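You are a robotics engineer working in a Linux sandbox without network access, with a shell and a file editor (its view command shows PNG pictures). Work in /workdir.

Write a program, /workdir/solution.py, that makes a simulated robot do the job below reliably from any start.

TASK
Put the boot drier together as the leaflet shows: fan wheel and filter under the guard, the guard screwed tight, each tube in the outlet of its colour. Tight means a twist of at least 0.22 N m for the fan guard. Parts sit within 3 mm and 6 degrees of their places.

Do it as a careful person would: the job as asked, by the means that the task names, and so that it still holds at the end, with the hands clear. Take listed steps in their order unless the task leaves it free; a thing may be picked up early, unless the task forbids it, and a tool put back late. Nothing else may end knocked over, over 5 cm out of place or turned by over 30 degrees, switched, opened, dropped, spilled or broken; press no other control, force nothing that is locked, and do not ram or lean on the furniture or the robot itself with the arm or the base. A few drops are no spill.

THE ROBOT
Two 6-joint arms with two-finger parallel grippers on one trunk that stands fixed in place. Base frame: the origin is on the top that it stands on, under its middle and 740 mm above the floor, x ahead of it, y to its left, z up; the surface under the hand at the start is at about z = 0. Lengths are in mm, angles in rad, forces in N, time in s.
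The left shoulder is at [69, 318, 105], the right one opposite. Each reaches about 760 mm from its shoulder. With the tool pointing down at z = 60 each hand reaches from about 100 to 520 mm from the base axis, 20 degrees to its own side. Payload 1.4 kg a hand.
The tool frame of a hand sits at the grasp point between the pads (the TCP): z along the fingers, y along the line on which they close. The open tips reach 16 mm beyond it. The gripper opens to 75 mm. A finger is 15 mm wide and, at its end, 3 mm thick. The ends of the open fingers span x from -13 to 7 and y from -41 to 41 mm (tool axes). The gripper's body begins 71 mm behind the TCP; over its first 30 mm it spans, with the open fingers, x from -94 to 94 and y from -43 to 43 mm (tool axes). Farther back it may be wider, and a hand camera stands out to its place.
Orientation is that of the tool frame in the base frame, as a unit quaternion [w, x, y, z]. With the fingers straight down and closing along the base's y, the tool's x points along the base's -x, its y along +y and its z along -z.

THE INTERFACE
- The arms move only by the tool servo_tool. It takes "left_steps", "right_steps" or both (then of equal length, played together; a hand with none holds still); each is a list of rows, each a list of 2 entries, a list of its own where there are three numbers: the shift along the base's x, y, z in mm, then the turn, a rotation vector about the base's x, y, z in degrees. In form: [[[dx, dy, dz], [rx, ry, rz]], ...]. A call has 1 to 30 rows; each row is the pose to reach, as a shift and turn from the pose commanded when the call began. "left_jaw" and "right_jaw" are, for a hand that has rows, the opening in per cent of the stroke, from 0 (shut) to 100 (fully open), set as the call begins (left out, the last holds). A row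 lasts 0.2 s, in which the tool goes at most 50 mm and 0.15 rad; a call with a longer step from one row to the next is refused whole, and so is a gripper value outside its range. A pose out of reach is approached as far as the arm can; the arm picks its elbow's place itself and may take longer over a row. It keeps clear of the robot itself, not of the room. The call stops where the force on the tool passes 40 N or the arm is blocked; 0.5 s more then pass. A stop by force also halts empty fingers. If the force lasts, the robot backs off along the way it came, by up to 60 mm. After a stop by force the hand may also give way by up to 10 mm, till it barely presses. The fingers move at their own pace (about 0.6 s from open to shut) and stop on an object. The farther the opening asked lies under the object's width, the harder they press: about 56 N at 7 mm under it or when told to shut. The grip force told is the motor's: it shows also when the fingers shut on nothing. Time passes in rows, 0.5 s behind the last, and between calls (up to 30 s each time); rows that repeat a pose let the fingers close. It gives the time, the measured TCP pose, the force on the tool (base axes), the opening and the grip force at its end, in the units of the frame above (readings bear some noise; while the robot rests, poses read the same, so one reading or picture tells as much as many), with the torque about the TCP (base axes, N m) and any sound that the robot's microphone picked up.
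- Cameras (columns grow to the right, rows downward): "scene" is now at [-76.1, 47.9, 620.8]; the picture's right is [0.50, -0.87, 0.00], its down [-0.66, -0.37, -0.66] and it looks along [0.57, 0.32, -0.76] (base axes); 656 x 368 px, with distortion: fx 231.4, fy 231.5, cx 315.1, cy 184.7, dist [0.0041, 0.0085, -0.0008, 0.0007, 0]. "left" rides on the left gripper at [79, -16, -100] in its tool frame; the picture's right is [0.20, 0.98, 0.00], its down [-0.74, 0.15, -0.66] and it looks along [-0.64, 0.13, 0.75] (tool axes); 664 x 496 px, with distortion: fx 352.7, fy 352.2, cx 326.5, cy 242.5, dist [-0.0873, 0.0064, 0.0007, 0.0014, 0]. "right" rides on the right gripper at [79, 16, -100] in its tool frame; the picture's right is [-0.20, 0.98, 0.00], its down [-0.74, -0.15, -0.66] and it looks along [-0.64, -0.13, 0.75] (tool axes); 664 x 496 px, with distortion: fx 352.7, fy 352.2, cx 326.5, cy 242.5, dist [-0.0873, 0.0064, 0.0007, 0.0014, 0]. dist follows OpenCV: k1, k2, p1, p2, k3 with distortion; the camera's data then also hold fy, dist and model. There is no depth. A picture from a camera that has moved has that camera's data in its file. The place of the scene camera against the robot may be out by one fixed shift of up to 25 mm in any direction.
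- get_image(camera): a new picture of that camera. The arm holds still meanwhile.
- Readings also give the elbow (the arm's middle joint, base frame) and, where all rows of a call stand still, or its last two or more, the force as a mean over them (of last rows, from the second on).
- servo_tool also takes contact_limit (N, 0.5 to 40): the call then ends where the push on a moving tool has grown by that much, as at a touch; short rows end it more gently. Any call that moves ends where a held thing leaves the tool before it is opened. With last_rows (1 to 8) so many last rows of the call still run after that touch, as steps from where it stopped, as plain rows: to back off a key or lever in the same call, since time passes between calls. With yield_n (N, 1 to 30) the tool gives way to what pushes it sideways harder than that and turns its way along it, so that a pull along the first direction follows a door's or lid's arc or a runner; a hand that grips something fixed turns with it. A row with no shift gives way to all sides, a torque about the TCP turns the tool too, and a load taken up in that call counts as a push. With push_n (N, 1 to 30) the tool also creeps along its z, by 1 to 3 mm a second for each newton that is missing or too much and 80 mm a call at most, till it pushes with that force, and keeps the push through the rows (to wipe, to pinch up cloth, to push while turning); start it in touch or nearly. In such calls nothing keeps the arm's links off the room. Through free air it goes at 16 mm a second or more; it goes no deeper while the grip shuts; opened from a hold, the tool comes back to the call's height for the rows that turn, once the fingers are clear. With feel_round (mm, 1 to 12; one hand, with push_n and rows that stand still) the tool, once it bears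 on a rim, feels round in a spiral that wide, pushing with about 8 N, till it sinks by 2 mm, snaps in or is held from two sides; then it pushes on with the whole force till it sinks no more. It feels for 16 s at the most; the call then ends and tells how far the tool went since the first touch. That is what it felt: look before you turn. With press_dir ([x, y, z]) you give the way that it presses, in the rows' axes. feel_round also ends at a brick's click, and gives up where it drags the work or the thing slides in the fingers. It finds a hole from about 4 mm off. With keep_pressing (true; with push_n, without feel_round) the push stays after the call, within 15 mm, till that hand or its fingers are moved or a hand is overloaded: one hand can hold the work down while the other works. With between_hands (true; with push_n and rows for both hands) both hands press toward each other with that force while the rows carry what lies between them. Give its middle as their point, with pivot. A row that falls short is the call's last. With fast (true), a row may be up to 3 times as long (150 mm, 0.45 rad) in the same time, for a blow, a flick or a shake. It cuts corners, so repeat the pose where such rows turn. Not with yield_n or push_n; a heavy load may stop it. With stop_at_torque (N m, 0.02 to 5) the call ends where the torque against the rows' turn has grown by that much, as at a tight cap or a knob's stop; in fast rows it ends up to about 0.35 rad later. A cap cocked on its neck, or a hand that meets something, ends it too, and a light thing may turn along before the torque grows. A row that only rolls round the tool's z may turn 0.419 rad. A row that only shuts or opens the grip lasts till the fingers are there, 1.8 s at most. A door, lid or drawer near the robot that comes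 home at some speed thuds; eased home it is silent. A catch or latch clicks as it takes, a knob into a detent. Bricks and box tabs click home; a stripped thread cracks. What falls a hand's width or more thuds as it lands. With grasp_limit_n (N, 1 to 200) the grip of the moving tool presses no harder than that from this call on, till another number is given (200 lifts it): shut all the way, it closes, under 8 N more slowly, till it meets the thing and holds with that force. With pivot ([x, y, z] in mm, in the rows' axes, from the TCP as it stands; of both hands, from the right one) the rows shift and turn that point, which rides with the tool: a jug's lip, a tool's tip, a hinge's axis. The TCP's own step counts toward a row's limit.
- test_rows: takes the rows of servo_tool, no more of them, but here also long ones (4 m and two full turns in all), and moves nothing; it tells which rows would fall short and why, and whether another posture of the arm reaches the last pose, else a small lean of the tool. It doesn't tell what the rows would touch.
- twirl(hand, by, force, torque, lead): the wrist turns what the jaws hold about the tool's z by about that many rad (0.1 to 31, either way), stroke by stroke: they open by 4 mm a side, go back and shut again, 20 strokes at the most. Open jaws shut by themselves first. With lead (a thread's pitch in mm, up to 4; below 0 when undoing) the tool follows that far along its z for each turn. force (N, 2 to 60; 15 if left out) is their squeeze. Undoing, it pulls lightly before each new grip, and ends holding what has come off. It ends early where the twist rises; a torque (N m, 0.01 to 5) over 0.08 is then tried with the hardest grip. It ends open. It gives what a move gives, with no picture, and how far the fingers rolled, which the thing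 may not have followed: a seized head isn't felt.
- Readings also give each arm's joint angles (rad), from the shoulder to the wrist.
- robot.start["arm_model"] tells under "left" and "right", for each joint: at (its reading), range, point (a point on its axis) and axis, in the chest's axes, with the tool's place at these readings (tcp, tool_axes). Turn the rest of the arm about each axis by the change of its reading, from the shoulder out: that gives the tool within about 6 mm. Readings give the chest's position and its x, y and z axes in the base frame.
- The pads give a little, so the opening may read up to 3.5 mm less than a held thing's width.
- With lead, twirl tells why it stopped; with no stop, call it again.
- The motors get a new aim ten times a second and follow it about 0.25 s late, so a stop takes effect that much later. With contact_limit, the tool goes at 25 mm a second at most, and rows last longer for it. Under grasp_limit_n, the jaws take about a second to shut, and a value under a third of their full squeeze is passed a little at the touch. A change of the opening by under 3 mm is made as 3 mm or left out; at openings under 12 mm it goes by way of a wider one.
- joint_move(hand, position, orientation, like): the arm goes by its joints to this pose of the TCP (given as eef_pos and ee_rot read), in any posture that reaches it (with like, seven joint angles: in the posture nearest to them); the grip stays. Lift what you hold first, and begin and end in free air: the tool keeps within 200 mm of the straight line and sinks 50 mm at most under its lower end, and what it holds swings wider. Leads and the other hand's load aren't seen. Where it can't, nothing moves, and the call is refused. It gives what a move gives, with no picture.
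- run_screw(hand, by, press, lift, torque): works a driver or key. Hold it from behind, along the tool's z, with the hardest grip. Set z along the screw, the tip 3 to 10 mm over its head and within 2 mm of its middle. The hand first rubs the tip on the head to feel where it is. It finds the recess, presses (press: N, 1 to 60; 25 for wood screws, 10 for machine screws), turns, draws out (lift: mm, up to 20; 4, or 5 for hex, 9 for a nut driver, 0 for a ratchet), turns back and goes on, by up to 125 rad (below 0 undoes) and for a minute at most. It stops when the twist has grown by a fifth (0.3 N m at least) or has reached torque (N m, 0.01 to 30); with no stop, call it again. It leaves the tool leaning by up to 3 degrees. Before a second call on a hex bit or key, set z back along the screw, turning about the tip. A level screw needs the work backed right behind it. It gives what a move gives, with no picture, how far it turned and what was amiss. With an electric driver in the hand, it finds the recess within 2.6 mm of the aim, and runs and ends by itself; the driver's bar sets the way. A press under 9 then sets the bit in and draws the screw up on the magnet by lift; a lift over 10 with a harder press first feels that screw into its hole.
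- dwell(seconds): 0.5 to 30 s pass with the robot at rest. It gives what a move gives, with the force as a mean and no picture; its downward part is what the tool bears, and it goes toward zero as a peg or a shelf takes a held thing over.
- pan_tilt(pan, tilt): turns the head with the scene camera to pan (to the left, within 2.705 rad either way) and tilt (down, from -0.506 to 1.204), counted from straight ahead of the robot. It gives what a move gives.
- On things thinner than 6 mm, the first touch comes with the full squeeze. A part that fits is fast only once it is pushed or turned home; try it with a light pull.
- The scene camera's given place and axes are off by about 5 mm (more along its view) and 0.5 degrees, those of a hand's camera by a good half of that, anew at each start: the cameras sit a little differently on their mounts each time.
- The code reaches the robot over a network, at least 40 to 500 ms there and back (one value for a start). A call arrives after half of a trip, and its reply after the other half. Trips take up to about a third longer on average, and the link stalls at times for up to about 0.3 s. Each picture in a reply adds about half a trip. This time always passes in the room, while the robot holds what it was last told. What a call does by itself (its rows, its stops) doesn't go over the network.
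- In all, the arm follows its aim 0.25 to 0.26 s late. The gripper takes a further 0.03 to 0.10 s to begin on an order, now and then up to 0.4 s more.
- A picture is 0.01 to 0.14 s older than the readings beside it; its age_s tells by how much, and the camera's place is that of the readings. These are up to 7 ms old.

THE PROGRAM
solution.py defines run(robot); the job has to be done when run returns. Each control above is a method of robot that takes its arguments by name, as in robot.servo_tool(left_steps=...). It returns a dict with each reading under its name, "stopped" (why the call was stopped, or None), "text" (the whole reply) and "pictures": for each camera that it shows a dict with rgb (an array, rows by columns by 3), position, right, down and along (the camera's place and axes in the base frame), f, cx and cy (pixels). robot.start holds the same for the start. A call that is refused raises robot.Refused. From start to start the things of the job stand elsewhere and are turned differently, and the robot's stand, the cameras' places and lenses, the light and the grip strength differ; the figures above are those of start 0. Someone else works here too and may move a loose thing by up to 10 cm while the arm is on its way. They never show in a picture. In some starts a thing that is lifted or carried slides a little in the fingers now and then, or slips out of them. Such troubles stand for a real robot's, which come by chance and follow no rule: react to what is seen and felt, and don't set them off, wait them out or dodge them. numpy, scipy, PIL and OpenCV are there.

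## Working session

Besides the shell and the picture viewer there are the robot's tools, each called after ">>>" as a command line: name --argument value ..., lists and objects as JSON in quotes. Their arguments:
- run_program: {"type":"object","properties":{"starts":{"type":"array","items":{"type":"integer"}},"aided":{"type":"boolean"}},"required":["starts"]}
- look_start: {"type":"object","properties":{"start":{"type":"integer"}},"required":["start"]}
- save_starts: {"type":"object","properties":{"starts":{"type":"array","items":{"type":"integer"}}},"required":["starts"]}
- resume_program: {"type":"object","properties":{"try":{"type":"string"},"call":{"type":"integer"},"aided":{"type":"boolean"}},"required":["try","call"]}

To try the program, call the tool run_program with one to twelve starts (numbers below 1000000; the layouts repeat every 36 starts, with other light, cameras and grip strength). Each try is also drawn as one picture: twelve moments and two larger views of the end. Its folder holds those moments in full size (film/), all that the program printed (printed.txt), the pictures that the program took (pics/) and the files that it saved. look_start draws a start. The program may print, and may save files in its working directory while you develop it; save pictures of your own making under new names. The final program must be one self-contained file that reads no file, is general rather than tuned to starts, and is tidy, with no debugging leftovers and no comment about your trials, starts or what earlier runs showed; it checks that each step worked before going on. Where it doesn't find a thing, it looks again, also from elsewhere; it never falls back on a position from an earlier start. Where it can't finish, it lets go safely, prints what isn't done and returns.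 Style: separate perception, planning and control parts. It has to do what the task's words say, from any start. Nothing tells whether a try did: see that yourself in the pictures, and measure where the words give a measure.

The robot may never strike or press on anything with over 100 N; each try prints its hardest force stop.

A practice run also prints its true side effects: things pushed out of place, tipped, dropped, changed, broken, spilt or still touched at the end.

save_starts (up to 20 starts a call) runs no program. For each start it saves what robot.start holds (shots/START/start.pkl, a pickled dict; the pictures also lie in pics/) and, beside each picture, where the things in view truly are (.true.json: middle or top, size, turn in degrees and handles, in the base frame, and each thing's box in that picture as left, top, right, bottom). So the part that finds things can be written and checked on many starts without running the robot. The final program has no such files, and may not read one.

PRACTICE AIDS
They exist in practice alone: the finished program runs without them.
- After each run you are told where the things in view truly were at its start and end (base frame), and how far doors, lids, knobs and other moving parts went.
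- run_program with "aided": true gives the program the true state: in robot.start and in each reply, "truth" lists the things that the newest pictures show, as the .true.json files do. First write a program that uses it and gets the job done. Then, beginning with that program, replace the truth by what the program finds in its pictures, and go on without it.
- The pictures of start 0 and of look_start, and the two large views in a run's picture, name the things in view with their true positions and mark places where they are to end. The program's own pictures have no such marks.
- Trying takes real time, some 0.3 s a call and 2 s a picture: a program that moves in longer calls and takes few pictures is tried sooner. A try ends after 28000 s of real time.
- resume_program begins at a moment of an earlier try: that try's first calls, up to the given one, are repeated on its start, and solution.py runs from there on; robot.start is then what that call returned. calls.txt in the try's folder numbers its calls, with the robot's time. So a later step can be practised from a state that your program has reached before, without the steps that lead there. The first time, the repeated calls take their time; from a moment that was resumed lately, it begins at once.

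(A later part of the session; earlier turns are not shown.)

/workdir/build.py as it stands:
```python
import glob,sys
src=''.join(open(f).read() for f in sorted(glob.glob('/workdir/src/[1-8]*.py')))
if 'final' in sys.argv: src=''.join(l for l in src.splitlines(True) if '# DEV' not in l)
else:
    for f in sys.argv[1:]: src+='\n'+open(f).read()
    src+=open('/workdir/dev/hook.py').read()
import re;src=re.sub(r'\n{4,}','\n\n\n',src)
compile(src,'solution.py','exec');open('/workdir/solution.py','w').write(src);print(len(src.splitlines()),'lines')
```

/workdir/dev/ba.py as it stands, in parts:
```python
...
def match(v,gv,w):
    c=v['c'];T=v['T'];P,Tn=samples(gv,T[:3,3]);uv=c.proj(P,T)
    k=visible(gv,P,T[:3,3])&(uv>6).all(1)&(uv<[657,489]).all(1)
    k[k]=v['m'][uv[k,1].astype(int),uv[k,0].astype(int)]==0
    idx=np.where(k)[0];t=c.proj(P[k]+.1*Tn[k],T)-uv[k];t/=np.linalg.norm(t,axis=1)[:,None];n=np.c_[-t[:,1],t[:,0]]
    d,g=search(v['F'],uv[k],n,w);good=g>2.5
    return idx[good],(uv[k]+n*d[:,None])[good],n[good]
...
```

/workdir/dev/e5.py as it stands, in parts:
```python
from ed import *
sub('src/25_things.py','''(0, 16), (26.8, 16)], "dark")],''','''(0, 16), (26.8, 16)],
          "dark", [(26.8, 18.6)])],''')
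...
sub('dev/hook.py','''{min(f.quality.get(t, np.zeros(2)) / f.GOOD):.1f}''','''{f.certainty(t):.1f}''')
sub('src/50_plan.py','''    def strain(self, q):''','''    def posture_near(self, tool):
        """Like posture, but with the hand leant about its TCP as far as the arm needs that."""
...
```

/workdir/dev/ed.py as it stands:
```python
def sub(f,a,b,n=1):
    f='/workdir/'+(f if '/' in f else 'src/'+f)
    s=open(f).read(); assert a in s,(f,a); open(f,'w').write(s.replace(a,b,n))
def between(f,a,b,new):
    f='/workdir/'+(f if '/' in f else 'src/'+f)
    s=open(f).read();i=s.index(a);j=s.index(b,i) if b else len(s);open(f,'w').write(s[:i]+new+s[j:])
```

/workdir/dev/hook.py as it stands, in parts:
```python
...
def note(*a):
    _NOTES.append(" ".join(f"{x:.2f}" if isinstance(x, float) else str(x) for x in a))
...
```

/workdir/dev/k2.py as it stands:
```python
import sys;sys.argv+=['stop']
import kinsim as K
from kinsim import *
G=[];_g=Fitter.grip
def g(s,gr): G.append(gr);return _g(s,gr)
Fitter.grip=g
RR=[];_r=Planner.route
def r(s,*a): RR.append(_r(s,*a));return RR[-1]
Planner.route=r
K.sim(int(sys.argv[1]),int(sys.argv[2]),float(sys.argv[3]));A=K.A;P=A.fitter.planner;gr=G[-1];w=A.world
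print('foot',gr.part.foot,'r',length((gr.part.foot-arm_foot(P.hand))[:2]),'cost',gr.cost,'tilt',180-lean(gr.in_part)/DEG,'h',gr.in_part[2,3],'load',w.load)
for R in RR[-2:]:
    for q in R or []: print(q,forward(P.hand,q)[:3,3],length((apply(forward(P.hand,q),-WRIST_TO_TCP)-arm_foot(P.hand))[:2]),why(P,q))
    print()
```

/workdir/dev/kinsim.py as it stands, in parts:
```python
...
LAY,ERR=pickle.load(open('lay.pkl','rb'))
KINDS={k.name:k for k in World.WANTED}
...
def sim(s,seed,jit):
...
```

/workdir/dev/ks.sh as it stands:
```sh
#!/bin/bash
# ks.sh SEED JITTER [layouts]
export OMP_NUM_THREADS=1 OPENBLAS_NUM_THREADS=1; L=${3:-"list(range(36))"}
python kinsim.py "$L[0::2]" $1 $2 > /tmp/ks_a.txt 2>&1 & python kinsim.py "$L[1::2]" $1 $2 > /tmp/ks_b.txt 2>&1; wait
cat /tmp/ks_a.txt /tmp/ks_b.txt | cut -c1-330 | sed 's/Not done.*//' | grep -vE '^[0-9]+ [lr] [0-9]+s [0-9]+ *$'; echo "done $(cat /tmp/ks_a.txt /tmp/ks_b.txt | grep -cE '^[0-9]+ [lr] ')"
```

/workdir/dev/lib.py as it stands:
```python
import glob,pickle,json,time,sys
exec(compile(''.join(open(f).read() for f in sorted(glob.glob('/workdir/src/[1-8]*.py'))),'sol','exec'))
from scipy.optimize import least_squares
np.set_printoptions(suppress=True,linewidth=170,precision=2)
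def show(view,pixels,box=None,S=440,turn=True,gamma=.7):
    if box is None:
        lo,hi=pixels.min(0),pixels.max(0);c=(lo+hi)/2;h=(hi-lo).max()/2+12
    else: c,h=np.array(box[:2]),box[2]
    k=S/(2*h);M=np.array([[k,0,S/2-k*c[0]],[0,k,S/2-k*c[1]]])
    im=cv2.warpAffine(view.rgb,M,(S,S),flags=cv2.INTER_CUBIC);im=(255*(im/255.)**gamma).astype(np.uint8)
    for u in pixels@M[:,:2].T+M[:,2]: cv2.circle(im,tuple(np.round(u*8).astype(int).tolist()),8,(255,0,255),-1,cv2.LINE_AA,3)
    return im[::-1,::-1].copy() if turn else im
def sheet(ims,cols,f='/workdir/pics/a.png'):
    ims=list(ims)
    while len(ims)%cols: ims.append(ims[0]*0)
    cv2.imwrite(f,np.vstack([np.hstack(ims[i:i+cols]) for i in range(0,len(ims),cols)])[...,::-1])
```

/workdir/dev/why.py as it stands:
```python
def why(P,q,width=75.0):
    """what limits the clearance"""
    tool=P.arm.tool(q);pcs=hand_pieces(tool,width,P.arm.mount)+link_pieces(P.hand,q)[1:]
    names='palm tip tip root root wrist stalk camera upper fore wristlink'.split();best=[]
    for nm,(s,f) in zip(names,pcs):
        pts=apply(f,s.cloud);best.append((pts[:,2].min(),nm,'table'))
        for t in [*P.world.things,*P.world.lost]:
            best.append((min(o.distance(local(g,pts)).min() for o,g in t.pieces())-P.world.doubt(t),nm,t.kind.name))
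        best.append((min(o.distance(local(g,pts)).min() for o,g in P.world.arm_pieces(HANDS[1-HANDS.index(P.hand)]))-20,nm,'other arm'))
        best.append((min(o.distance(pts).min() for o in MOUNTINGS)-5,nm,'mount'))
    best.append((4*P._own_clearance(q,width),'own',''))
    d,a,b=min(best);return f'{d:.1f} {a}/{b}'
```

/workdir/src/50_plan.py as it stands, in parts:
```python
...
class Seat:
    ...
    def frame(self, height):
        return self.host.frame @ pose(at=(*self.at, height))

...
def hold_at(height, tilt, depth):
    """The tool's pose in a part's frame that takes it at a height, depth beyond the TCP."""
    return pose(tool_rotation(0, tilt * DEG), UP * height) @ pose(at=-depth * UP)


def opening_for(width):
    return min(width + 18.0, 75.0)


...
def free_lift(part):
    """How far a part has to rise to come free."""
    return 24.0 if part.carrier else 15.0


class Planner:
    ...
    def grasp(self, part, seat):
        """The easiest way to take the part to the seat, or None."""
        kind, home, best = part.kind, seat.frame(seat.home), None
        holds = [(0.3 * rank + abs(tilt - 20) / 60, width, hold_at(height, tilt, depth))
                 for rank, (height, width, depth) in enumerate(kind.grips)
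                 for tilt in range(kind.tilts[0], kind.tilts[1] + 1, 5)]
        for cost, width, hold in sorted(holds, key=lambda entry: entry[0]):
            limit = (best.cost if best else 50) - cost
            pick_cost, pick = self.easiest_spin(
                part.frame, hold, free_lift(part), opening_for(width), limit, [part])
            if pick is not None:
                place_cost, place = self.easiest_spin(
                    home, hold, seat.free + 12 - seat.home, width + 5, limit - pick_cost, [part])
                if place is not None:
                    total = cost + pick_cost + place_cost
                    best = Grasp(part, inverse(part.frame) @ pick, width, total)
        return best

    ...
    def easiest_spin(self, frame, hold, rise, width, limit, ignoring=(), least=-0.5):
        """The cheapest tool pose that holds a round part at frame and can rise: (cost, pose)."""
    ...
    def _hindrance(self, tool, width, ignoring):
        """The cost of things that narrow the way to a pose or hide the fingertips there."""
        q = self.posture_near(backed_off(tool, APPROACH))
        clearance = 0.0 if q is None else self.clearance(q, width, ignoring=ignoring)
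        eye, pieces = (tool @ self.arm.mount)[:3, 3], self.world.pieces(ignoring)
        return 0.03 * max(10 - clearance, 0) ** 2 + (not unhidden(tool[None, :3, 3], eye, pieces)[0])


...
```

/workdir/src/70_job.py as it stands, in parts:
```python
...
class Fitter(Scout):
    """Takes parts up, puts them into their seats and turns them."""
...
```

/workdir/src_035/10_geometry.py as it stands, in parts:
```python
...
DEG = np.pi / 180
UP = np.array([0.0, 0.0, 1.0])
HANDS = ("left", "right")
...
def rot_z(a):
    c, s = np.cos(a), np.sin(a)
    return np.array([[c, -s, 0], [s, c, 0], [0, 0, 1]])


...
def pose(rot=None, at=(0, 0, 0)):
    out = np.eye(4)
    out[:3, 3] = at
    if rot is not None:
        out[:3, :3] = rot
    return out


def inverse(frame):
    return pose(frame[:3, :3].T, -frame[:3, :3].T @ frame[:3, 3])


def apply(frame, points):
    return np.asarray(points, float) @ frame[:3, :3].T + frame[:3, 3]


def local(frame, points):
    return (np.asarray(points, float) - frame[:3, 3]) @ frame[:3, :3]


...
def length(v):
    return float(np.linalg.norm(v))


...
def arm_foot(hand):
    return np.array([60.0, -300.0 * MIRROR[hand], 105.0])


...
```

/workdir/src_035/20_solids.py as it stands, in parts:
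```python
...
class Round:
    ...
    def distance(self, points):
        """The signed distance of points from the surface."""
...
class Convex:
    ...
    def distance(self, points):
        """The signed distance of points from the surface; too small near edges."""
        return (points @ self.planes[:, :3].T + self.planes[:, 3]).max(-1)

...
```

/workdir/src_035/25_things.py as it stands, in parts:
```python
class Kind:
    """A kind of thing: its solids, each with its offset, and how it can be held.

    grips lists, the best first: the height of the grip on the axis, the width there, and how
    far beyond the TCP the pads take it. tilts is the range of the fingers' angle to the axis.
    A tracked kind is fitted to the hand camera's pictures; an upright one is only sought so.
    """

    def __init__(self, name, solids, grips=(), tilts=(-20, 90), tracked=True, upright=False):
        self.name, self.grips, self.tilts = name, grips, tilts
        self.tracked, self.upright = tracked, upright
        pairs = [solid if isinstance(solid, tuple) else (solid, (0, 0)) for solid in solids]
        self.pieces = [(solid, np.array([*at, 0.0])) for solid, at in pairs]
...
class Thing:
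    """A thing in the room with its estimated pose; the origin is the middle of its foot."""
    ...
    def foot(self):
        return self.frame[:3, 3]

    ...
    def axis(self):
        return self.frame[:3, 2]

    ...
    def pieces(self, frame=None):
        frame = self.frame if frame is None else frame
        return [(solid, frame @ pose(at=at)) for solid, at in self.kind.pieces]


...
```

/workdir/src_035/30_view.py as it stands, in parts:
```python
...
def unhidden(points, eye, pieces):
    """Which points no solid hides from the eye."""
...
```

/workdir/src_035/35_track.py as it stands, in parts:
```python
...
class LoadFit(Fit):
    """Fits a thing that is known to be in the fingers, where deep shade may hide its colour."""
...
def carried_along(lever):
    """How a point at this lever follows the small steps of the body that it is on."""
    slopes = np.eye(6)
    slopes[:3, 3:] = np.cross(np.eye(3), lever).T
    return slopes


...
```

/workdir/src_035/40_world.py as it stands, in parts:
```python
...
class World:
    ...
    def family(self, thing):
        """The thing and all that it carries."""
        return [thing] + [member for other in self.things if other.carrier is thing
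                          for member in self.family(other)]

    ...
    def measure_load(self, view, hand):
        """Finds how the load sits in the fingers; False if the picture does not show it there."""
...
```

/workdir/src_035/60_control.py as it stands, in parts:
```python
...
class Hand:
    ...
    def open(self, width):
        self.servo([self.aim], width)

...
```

```bash
cd /workdir/dev; (./ks.sh 1 10 > /tmp/ks1.txt 2>&1 &); cat ../src/35_track.py | sed -n 1,215p
```

```text
# ======================================================================================
# Perception: fitting the models to a hand camera's picture
# ======================================================================================


def painted_pixels(view, camera, pieces, blockers):
    """The pixels at which the solids should show their colour."""
    eye, points = camera[:3, 3], []
    for solid, frame in pieces:
        facing = (solid.skin_normals * unit(local(frame, eye) - solid.skin)).sum(1) > 0.25
        points.append(apply(frame, solid.skin[facing & solid.painted]))
    points = np.vstack(points)
    points = thinned(points[view.shows(view.project(points, camera))], 90)
    return view.project(points[unhidden(points, eye, blockers)], camera)


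def thinned(rows, most):
    if len(rows) <= most:
        return rows
    return rows[np.sort(np.random.default_rng(0).choice(len(rows), most, replace=False))]


def colour_groups(thing):
    """The solids of a thing that are sought together, as lists of pieces."""
    pieces = thing.pieces()
    if thing.kind is BASE:
        return [[piece] for piece in pieces if piece[0].colour in HUES]
    return [pieces]


class Fit:
    """Fits a camera's pose and the poses of some things to one picture.

    The unknowns are six steps for the camera and six for each thing; prior is their covariance.
    seen lists the things that show where the fit puts them, and support tells how well.
    """

    EDGE_CONTRAST = 0.035

    def __init__(self, view, things, prior, others=()):
        self.view, self.things, self.prior, self.others = view, things, prior, list(others)
        self.pull = np.zeros(len(prior))
        self.information = np.zeros_like(prior)
        self.quality = {}
        self.seen = self._run()
        self.support = sum(self.quality[thing][0] for thing in self.seen)

    @property
    def steps(self):
        return (self.prior @ self.pull).reshape(-1, 6)

    @property
    def camera(self):
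        return nudged(self.view.frame, self.steps[0])

    def frame(self, thing):
        return nudged(thing.frame, self.steps[1 + self.things.index(thing)])

    def blockers(self, without=None):
        return self.others + [piece for thing in self.things if thing is not without
                              for piece in thing.pieces(self.frame(thing))]

    def _run(self):
        things = list(self.things)
        sightings = [sighting for thing in things for sighting in self._sightings(thing)]
        for _ in range(3):
            self.pull[:] = 0
            rough = [s for s in sightings if s[0] in things]
            for softness in (40, 16, 8, 4):
                self._solve([self._sighting_rows(*s[:3], softness) for s in rough])
            for reach in (6, 5, 4, 3, 2, 2):
                self._solve([self._edge_rows(thing, reach) for thing in things])
            self.quality.update({thing: self._quality(thing) for thing in things})
            good = [thing for thing in things if self.certainty(thing) >= 1]
            if len(good) == len(things):
                return good
            things = good
        self.pull[:], self.information[:] = 0, 0
        return []

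    def certainty(self, thing):
        """1 or more if the thing shows well enough; dark things lose contour on the dark deck."""
        edges, colour = self.quality[thing]
        if thing.kind.colour == "dark":
            return min(edges / 0.4, colour / 0.4)
        return edges / (0.85 - min(colour, 0.3))

    def _slopes(self, thing, points, normals):
        """How far the points move along their picture normals with each unknown."""
        camera, index = self.camera, 6 + 6 * self.things.index(thing)
        slope = self.view.slopes(points, normals, camera)
        rows = np.zeros((len(points), len(self.prior)))
        rows[:, :6] = -np.c_[slope, np.cross(points - camera[:3, 3], slope)]
        rows[:, index:index + 6] = np.c_[slope, np.cross(points - self.frame(thing)[:3, 3], slope)]
        return rows

    def _sightings(self, thing):
        """Where the thing shows roughly, as (thing, point on it, pixel)."""
        if thing.kind is WHEEL:
            spins = [thing.frame @ pose(rot_z(angle * DEG)) for angle in range(0, 60, 10)]
            thing.frame = max(spins, key=lambda frame: self._slide(thing, thing.pieces(frame))[0])
        slides = [self._slide(thing, pieces) for pieces in colour_groups(thing)]
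        return [(thing, local(thing.frame, point), pixel)
                for merit, point, pixel in slides if merit]

    def _slide(self, thing, pieces):
        """Slides an outline over the picture: (merit, its middle, pixel where that fits best)."""
        view, blockers = self.view, self.blockers(without=thing) + pieces
        outline = Outline(view, view.frame, pieces, blockers)
        inner = painted_pixels(view, view.frame, pieces, blockers)
        if outline.share < 0.3 or len(inner) < 5:
            return 0.0, None, None
        point = outline.points.mean(0)
        slopes = self._slopes(thing, np.array([point, point]), np.eye(2))
        doubt = slopes @ self.prior @ slopes.T + np.eye(2)
        reach = np.clip(3.2 * np.sqrt(np.diag(doubt)), 3, 90)
        xs, ys = (np.arange(-r, r + 0.1, max(1.0, r / 30)) for r in reach)
        shifts = np.stack(np.meshgrid(xs, ys), -1).reshape(-1, 1, 2)
        edge = thinned(np.c_[outline.pixels, outline.normals], 120)
        colour = sample(view.likeness(pieces[0][0].colour), inner + shifts).mean(1)
        merit = (view.edginess(edge[:, :2] + shifts, edge[:, 2:]).mean(1) + colour
                 - 0.015 * (shifts @ np.linalg.inv(doubt) * shifts).sum((1, 2)))
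        best = merit.argmax()
        return merit[best] * (colour[best] > 0.3), point, view.project(point) + shifts[best, 0]

    def _sighting_rows(self, thing, point, pixel, softness):
        point = apply(self.frame(thing), point)
        miss = pixel - self.view.project(point, self.camera)
        weight = 1 / (1 + (miss @ miss) / softness ** 2) / 2.0 ** 2
        return self._slopes(thing, np.array([point, point]), np.eye(2)), miss, np.full(2, weight)

    def _edge_rows(self, thing, reach):
        outline = Outline(self.view, self.camera, thing.pieces(self.frame(thing)), self.blockers())
        count = len(outline.points)
        if count < 8:
            return np.zeros((0, len(self.prior))), np.zeros(0), np.zeros(0)
        miss, contrast = self.view.edges_near(outline.pixels, outline.normals, reach)
        worth = min(1.0, (80 if thing.kind is BASE else 30) / count) / 0.6 ** 2
        weight = worth * ramp(contrast - self.EDGE_CONTRAST, 0.04) / (1 + (3 * miss / reach) ** 2)
        return self._slopes(thing, outline.points, outline.normals), miss, weight

    def _solve(self, blocks):
        self.information[:] = 0
        drive = np.zeros(len(self.prior))
        for rows, miss, weight in blocks:
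            self.information += rows.T @ (rows * weight[:, None])
            drive += rows.T @ (weight * miss)
        self.pull = np.linalg.solve(self.information @ self.prior + np.eye(len(drive)),
                                    drive + self.information @ self.steps.ravel())

    def _quality(self, thing):
        """The shares of the thing's contour and of its colour that the picture shows."""
        view, camera, blockers = self.view, self.camera, self.blockers()
        pieces = thing.pieces(self.frame(thing))
        outline = Outline(view, camera, pieces, blockers)
        if len(outline.points) < 12:
            return np.zeros(2)
        miss, contrast = view.edges_near(outline.pixels, outline.normals, 2.5)
        edges = np.mean((abs(miss) < 1.2) & (contrast > self.EDGE_CONTRAST))
        colours = []
        for solid, frame in pieces if thing.kind is BASE else pieces[:1]:
            inner = painted_pixels(view, camera, [(solid, frame)], blockers) if solid.colour else []
            if len(inner) >= 3:
                colours.append(sample(view.likeness(solid.colour), inner[None]).mean())
        return np.array([edges, np.mean(colours or [0])])


class LoadFit(Fit):
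    """Fits a thing that is known to be in the fingers, where deep shade may hide its colour."""

    def certainty(self, thing):
        return max(super().certainty(thing), self.quality[thing][0] / 0.55)


class Belief:
    """One covariance over the errors of the arms, of the scene camera and of the things."""

    def __init__(self):
        self.slots, self.covariance = {}, np.zeros((0, 0))

    def enter(self, item, prior, source=None, slopes=None):
        """Starts an item afresh; with slopes, it also shares the errors of source."""
        if item not in self.slots:
            self.slots[item] = len(self.covariance) + np.arange(len(prior))
            self.covariance = np.pad(self.covariance, (0, len(prior)))
        slot, mapping = self.slots[item], np.eye(len(self.covariance))
        mapping[slot] = 0
        if source is not None:
            mapping[np.ix_(slot, self.slots[source])] = slopes
        self.covariance = mapping @ self.covariance @ mapping.T
        self.covariance[np.ix_(slot, slot)] += prior

    def loosen(self, things, spreads):
        """Allows for the things having moved, as one body, about the first one."""
        slopes = np.zeros((len(self.covariance), 6))
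        for thing in things:
            slopes[self.slots[thing]] = carried_along(thing.foot - things[0].foot) * spreads
        self.covariance += slopes @ slopes.T

    def update(self, view, arm, q, things, others, wary):
        """Corrects everything by a hand camera's picture; returns the things seen in it.

        If wary, a picture that is far from what was expected is left out, and None returned.
        """
        self._forget_leftover(arm, q)
        view.frame = arm.camera(q)
        mapping = np.zeros((6 + 6 * len(things), len(self.covariance)))
        mapping[:6, self.slots[arm]] = arm.slopes(q, arm.mount)
        for k, thing in enumerate(things):
            mapping[6 + 6 * k:12 + 6 * k, self.slots[thing]] = np.eye(6)
        fit = Fit(view, things, mapping @ self.covariance @ mapping.T, others)
        if any(edges < 0.7 for edges, _ in fit.quality.values()):
            wider, slot = self.covariance.copy(), self.slots[arm][arm.LEFTOVER]
            wider[slot, slot] += (4 * arm.SPREAD[arm.LEFTOVER]) ** 2
            freer = Fit(view, things, mapping @ wider @ mapping.T, others)
```

```bash
cd /workdir/dev; cat > slk.py <<'E'
import glob,re,numpy as np
tot=0
for f in sorted(glob.glob('../runs/0[23]?_start*/notes.txt')):
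    if f[8:11]<'026' or f[8:11] in('032','033'): continue
    sl=[];part='';n=0;ev=[]
    for l in open(f):
        if l.startswith('=='): part=l[3:].split(' cost')[0]
        m=re.match(r'(\d+) pic',l)
        if m: n=int(m[1])
        if l.startswith('    slack'): sl.append(eval(l[l.index('['):]))
        if l.startswith('    held'):
            tot+=1;v=[float(x) for x in re.findall(r'-?\d+\.\d*',l)];ev.append((n,part,sl,np.linalg.norm(v[:3]),np.hypot(v[3],v[4]),v));sl=[]
        if l.startswith(('!!','  STIR')): ev.append((n,l.strip()[-25:],[],0,0,[]))
    for k,(n,part,sl,d,a,v) in enumerate(ev):
        if len(sl)>1 and d>2.5:
            nx=ev[k+1] if k+1<len(ev) else ev[k]
            print(f[8:].split('/')[0].replace('_start','/'),n,part,' '.join(f'{e:.2f}' for e,c in sl),f'c{sl[0][1]:.1f}>{sl[-1][1]:.1f} d{v[0]:.0f},{v[2]:.0f} a{v[4]:.0f}','|',nx[1] if nx[1]!=part else ' '.join(f'{e:.2f}' for e,c in nx[2])+f' d{nx[5][0]:.0f},{nx[5][2]:.0f}')
print(tot)
E
python slk.py | cut -c1-130 | tail -70
```

```text
026/103 338 charcoal pot 0.56 0.61 0.87 c0.9>1.0 d6,-4 a17 | 0.93 d0,-0
026/110 355 charcoal pot 0.29 0.89 0.89 c0.7>1.0 d2,8 a-1 | 0.90 0.90 0.89 d-0,0
026/97 148 fan guard 0.21 0.60 0.58 c1.0>1.0 d3,4 a-14 | 0.62 0.61 0.61 d0,0
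029/1008 38 fan wheel 0.90 0.94 0.96 c0.8>0.8 d-2,2 a-2 | 0.99 d-0,-0
029/1017 37 fan wheel 0.85 0.93 c1.0>1.0 d3,-0 a1 | 0.89 0.90 0.90 d-0,-0
029/1018 38 fan wheel 0.81 0.92 c0.9>0.9 d-2,2 a-1 | 0.95 d-0,0
034/13 296 boot tube 0.74 0.81 0.80 c0.8>0.9 d1,-6 a7 | 0.99 d-2,6
035/11 254 glove tube 0.88 0.88 0.88 c1.0>1.0 d3,5 a-3 | 0.95 d0,-0
035/24 333 glove nozzle 0.64 0.62 0.62 c0.0>0.0 d-3,1 a-6 | 0.91 d1,-2
035/25 291 glove tube 0.77 0.77 0.78 c0.8>0.8 d1,2 a1 | 0.80 0.79 0.79 d-0,-0
035/25 339 boot tube 0.49 0.56 0.59 c0.8>0.9 d10,1 a9 | 0.53 0.55 0.37 d0,0
949
```

```bash
cd /workdir/dev; cat > e.py <<'E'
from ed import *
between('40_world.py','    def measure_load','    def take_out','''    def measure_load(self, view, hand):
        """Finds how the load sits in the fingers; False if the picture does not show it there.

        A fit with more slack, as after a slide, counts only if it is clearly the better one.
        """
        load, tool = self.load, self.arms[hand].tool(self.postures[hand])
        thing, unexplained, shown = load.thing, 1.0, False
        for slack in (1, 4, 10):
            thing.frame = tool @ load.as_taken
            spreads = np.array([0.4 * slack, 0.5, 0.4 * slack, 1 * DEG, 2 * DEG * slack, 1 * DEG])
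            slopes = (carried_along(thing.foot - apply(tool, 8 * UP))
                      @ np.kron(np.eye(2), tool[:3, :3]) * spreads)
            slopes = np.c_[slopes, np.kron(np.diag([1.5, 5 * DEG]), thing.axis[:, None])]
            fit = LoadFit(view, [thing], np.pad(slopes @ slopes.T, (6, 0)))
            missing = 1 - fit.quality[thing][0]
            if fit.seen and missing < 0.7 * unexplained:
                load.in_tool, unexplained, shown = inverse(tool) @ fit.frame(thing), missing, True
                if slack > 1:
                    load.as_taken = load.in_tool
            elif slack == 1:
                unexplained = missing
            note("    slack", slack, fit.quality[thing].round(2).tolist())  # DEV
            if unexplained < 0.1:
                break
        return shown

''')
E
python e.py; sleep 500; cat /tmp/ks_?.txt | cut -c1-250
```

```text
0 l 39s 1608 
2 l 40s 1641 
4 r 34s 1620 
6 r 35s 1638 
8 l 44s 1691 
10 l 39s 1656 
12 r 34s 1622 
14 l 39s 1639 
16 l 46s 1698 
18 l 48s 1646 
20 l 38s 1640 
22 l 44s 1711 
1 l 41s 1645 
3 l 39s 1625 
5 l 41s 1649 
7 r 35s 1626 
9 l 39s 1643 
11 l 38s 1645 
13 l 41s 1699 
15 l 39s 1636 
17 l 44s 1661 
19 l 44s 1659 
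21 r 39s 1650 
23 l 41s 1659 
```

```bash
cd /workdir/dev; while pgrep -f kinsim.py >/dev/null; do sleep 5; done; cat /tmp/ks1.txt; (./ks.sh 2 25 > /tmp/ks2.txt 2>&1 &)
```

```text
24 l 49s 1669 !!boot tube:the arm finds no free way
34 r 75s 1624 noview glove nozzle x3; noview boot nozzle x3; glove tube cost 6.5; UNCHECKED x2
25 r 38s 1711 boot nozzle cost 4.4
done 36
```

```bash
sleep 570
```

```text
(no output)
```

```bash
for i in $(seq 110); do pgrep -f kinsim.py >/dev/null || break; sleep 5; done; cat /tmp/ks2.txt
```

```text
Stopped because the hand cannot get at the boot nozzle. 
6 r 41s 1552 !!boot nozzle:the hand cannot get at the boot nozzle x7; glove nozzle cost 8.8
16 l 45s 1648 !!fan wheel:the arm finds no free way
22 l 51s 1850 long route glove tube 1723; long route boot tube 2238; glove tube cost 9.3; boot tube cost 9.5
Stopped because the hand cannot get at the glove nozzle. 
24 l 92s 1356 !!glove nozzle:the hand cannot get at the glove nozzle x7
Stopped because the hand cannot get at the charcoal pot. 
1 l 53s 701 !!charcoal pot:the hand cannot get at the charcoal pot x7
Stopped because the hand cannot get at the fan guard. 
13 l 68s 312 !!air filter:the hand cannot get at the fan guard x7
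Stopped because the hand cannot get at the fan guard. 
19 l 71s 307 !!air filter:the hand cannot get at the fan guard x7
Stopped because the hand cannot get at the boot nozzle. 
27 r 46s 1559 !!boot nozzle:the hand cannot get at the boot nozzle x7; boot nozzle cost 4.9
Stopped because the hand cannot get at the glove nozzle. 
29 l 103s 1315 !!glove nozzle:the hand cannot get at the glove nozzle x7; noview glove nozzle
done 36
```

```bash
cd /workdir/dev; cat > k3.py <<'E'
import sys;sys.argv+=['stop']
import kinsim as K
from kinsim import *
S=[];_f=Fitter.fetch
def f(s,parts,seat): S.append((parts,seat));return _f(s,parts,seat)
Fitter.fetch=f
for s in eval(sys.argv[1]):
    K.sim(s,int(sys.argv[2]),float(sys.argv[3]));A=K.A;P=A.fitter.planner;w=A.world;parts,seat=S[-1];k=seat.kind
    holds=[(wd,hold_at(h,t,d)) for h,wd,d in k.grips for t in range(k.tilts[0],k.tilts[1]+1,5)];home=seat.frame(seat.home)
    for p in parts:
        gap=min((min(o.distance(local(g,apply(p.frame,k.skin))).min() for o,g in t.pieces()),t.kind.name) for t in w.things if t not in w.family(p.root))
        print('  ',k.name,p.foot.round(),'r %.0f'%length((p.foot-arm_foot(P.hand))[:2]),'gap %.0f %s'%gap,'pick',sum(P.easiest_spin(p.frame,h,free_lift(p),opening_for(wd),50,[p])[1] is not None for wd,h in holds),'place r %.0f'%length((home[:3,3]-arm_foot(P.hand))[:2]),sum(P.easiest_spin(home,h,seat.free+12-seat.home,wd+5,50,[p])[1] is not None for wd,h in holds))
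E
export OMP_NUM_THREADS=1 OPENBLAS_NUM_THREADS=1; (python k3.py "[6,24,1,13]" 2 25 > /tmp/a.txt & python k3.py "[19,27,29]" 2 25 > /tmp/b.txt; wait); cat /tmp/a.txt /tmp/b.txt | cut -c1-140; python - <<'E'
from kinsim import *
R={}
for s in range(36):
    b=[t for t in LAY[s] if t['name']=='blower base'][0];h=min(HANDS,key=lambda h:length(np.array(b['centre'])-arm_foot(h)))
    T=[Thing(KINDS[t['name']],pose(rot_z(t['yaw']*DEG),np.r_[t['centre'][:2],0])) for t in LAY[s] if t['name'] in KINDS]
    for t in LAY[s]: R.setdefault(t['name'],[]).append(round(length((np.array(t['centre'])-arm_foot(h))[:2])))
    for p in T:
        if p.kind.grips: R.setdefault(p.kind.name+' gap',[]).append(round(min(o.distance(local(g,apply(p.frame,p.kind.skin))).min() for t in T if t is not p for o,g in t.pieces())))
for k,v in R.items(): print(k,sorted(v)[:4],sorted(v)[-4:])
E
```

```text
6 r 31s 1479 !!boot nozzle:the hand cannot get at the boot nozzle; glove nozzle cost 8.8
   boot nozzle [ 770. -413.    6.] r 719 gap 133 leaflet pick 0 place r 448 28
24 l 45s 1276 !!glove nozzle:the hand cannot get at the glove nozzle
   glove nozzle [107. 213.   6.] r 99 gap 121 blower base pick 0 place r 301 65
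1 l 18s 644 !!charcoal pot:the hand cannot get at the charcoal pot
   charcoal pot [152. 287.   0.] r 93 gap 140 blower base pick 0 place r 275 17
13 l 14s 263 !!air filter:the hand cannot get at the fan guard
   fan guard [351. 204.   0.] r 306 gap 42 charcoal pot pick 3 place r 485 0
19 l 14s 264 !!air filter:the hand cannot get at the fan guard
   fan guard [274. 274.   0.] r 215 gap 42 charcoal pot pick 3 place r 428 0
27 r 37s 1487 !!boot nozzle:the hand cannot get at the boot nozzle; boot nozzle cost 4.9
   boot nozzle [ 753. -460.    6.] r 711 gap 191 leaflet pick 0 place r 441 28
29 l 43s 1227 !!glove nozzle:the hand cannot get at the glove nozzle
   glove nozzle [ 67. 198.   6.] r 102 gap 152 blower base pick 0 place r 302 68
fan wheel [187, 189, 194, 210] [405, 420, 426, 468]
air filter [231, 241, 243, 249] [297, 311, 329, 433]
charcoal pot [135, 141, 146, 146] [520, 531, 542, 556]
glove tube [180, 211, 229, 241] [682, 686, 707, 728]
glove nozzle [132, 137, 143, 157] [620, 631, 650, 677]
boot tube [258, 281, 308, 317] [725, 725, 730, 751]
boot nozzle [210, 217, 220, 230] [679, 694, 694, 699]
fan guard [179, 180, 183, 193] [321, 323, 403, 426]
nozzle holder [182, 182, 193, 201] [627, 644, 647, 650]
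tube board [230, 271, 358, 387] [673, 674, 684, 705]
blower base [252, 315, 356, 356] [381, 381, 420, 420]
leaflet [306, 325, 534, 551] [685, 695, 703, 705]
fan wheel gap [19, 22, 22, 25] [59, 59, 60, 62]
air filter gap [18, 19, 19, 20] [45, 46, 50, 53]
charcoal pot gap [15, 19, 20, 20] [60, 62, 68, 68]
fan guard gap [20, 21, 22, 22] [50, 51, 62, 71]
```

```bash
cd /workdir/dev; python - <<'E'
from kinsim import *
o=[]
for s in range(36):
    b=[t for t in LAY[s] if t['name']=='blower base'][0];h=min(HANDS,key=lambda h:length(np.array(b['centre'])-arm_foot(h)))
    o.append((round(length((np.array(b['centre'])-arm_foot(h))[:2])),s,h[0],round(np.hypot(*b['centre'][:2]))))
print(sorted(o))
E
grep -H "== fan guard" ../runs/0[23]?_start*/notes.txt | awk '$5>2.2{print $1,$5,$7}' | sed 's/..\/runs\///;s/\/notes.txt:==//' | tr '\n' ';'
```

```text
[(252, 34, 'r', 472), (315, 21, 'r', 474), (356, 6, 'r', 452), (356, 12, 'r', 452), (356, 25, 'r', 452), (356, 27, 'r', 452), (377, 0, 'l', 490), (377, 1, 'l', 490), (377, 2, 'l', 490), (377, 3, 'l', 490), (377, 5, 'l', 490), (377, 8, 'l', 490), (377, 9, 'l', 490), (377, 10, 'l', 490), (377, 11, 'l', 490), (377, 14, 'l', 490), (377, 15, 'l', 490), (377, 16, 'l', 490), (377, 17, 'l', 490), (377, 18, 'l', 490), (377, 19, 'l', 490), (377, 20, 'l', 490), (377, 22, 'l', 490), (377, 24, 'l', 490), (377, 26, 'l', 490), (377, 28, 'l', 490), (377, 29, 'l', 490), (377, 31, 'l', 490), (377, 33, 'l', 490), (377, 35, 'l', 490), (381, 4, 'r', 425), (381, 7, 'r', 425), (381, 30, 'r', 425), (381, 32, 'r', 425), (420, 13, 'l', 507), (420, 23, 'l', 507)]
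025_start101 3.62 150.00;026_start101 2.81 0.00;026_start97 3.59 150.00;
```

```bash
cd /workdir/dev; cat > e.py <<'E'
from ed import *
sub('50_plan.py','''        holds = [(0.3 * rank + abs(tilt - 20) / 60, width, hold_at(height, tilt, depth))
                 for rank, (height, width, depth) in enumerate(kind.grips)
                 for tilt in range(kind.tilts[0], kind.tilts[1] + 1, 5)]
''','''        least, most = kind.tilts
        holds = [(0.3 * rank + abs(tilt - 20) / 60 + max(tilt - most, 0) / 2, width,
                  hold_at(height, tilt, depth))
                 for rank, (height, width, depth) in enumerate(kind.grips)
                 for tilt in range(least, min(most + 15, 90) + 1, 5)]
''')
sub('25_things.py',"tilts is the range of the fingers' angle to the axis.","tilts is the usual range of the fingers' angle to it.")
sub('50_plan.py','''        eye, pieces = (tool @ self.arm.mount)[:3, 3], self.world.pieces(ignoring)
        return 0.03 * max(10 - clearance, 0) ** 2 + (not unhidden(tool[None, :3, 3], eye, pieces)[0])
''','''        eye = (tool @ self.arm.mount)[:3, 3]
        hidden = not unhidden(tool[None, :3, 3], eye, self.world.pieces(ignoring))[0]
        return 0.03 * max(10 - clearance, 0) ** 2 + hidden
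''')
E
python e.py; ./ks.sh 2 25 "[13,19]"; cat /tmp/ks_?.txt | cut -c1-50;  python k2.py 24 1 10 | cut -c1-200
```

```text
Stopped because the hand cannot get at the glove tube. 
13 l 19s 956 !!glove tube:the hand cannot get at the glove tube x7; fan guard cost 6.2
19 l 41s 1714 fan guard cost 4.2
done 2
Stopped because the hand cannot get at the glove t
13 l 19s 956 !!glove tube:the hand cannot get at t
19 l 41s 1714 fan guard cost 4.2
24 l 22s 943 !!boot tube:the arm finds no free way
foot [700.26 345.03  10.  ] r 641.8417345895438 cost 0.917240403983861 tilt 59.999999999999986 h 67.0 load <lib.Load object at 0x7f8214f29c50>
[-0.6   0.31  1.4   1.38  0.01 -0.03] [323.47 117.74 138.1 ] 356.0689212324716 20.4 tip/glove tube
[-0.6   0.33  1.28  1.48  0.01 -0.03] [323.47 117.74 163.1 ] 356.0689212324716 40.0 tip/glove tube
[-0.06  0.76  0.93  0.49 -0.53 -0.32] [677.24 333.49 163.1 ] 514.0356188200458 37.4 stalk/glove tube
[-0.06  0.76  1.15  0.27 -0.53 -0.32] [677.24 333.49 109.46] 514.0356188200458 13.8 stalk/glove tube
```

```bash
cd /workdir; python build.py
```

```text
2601 lines
```

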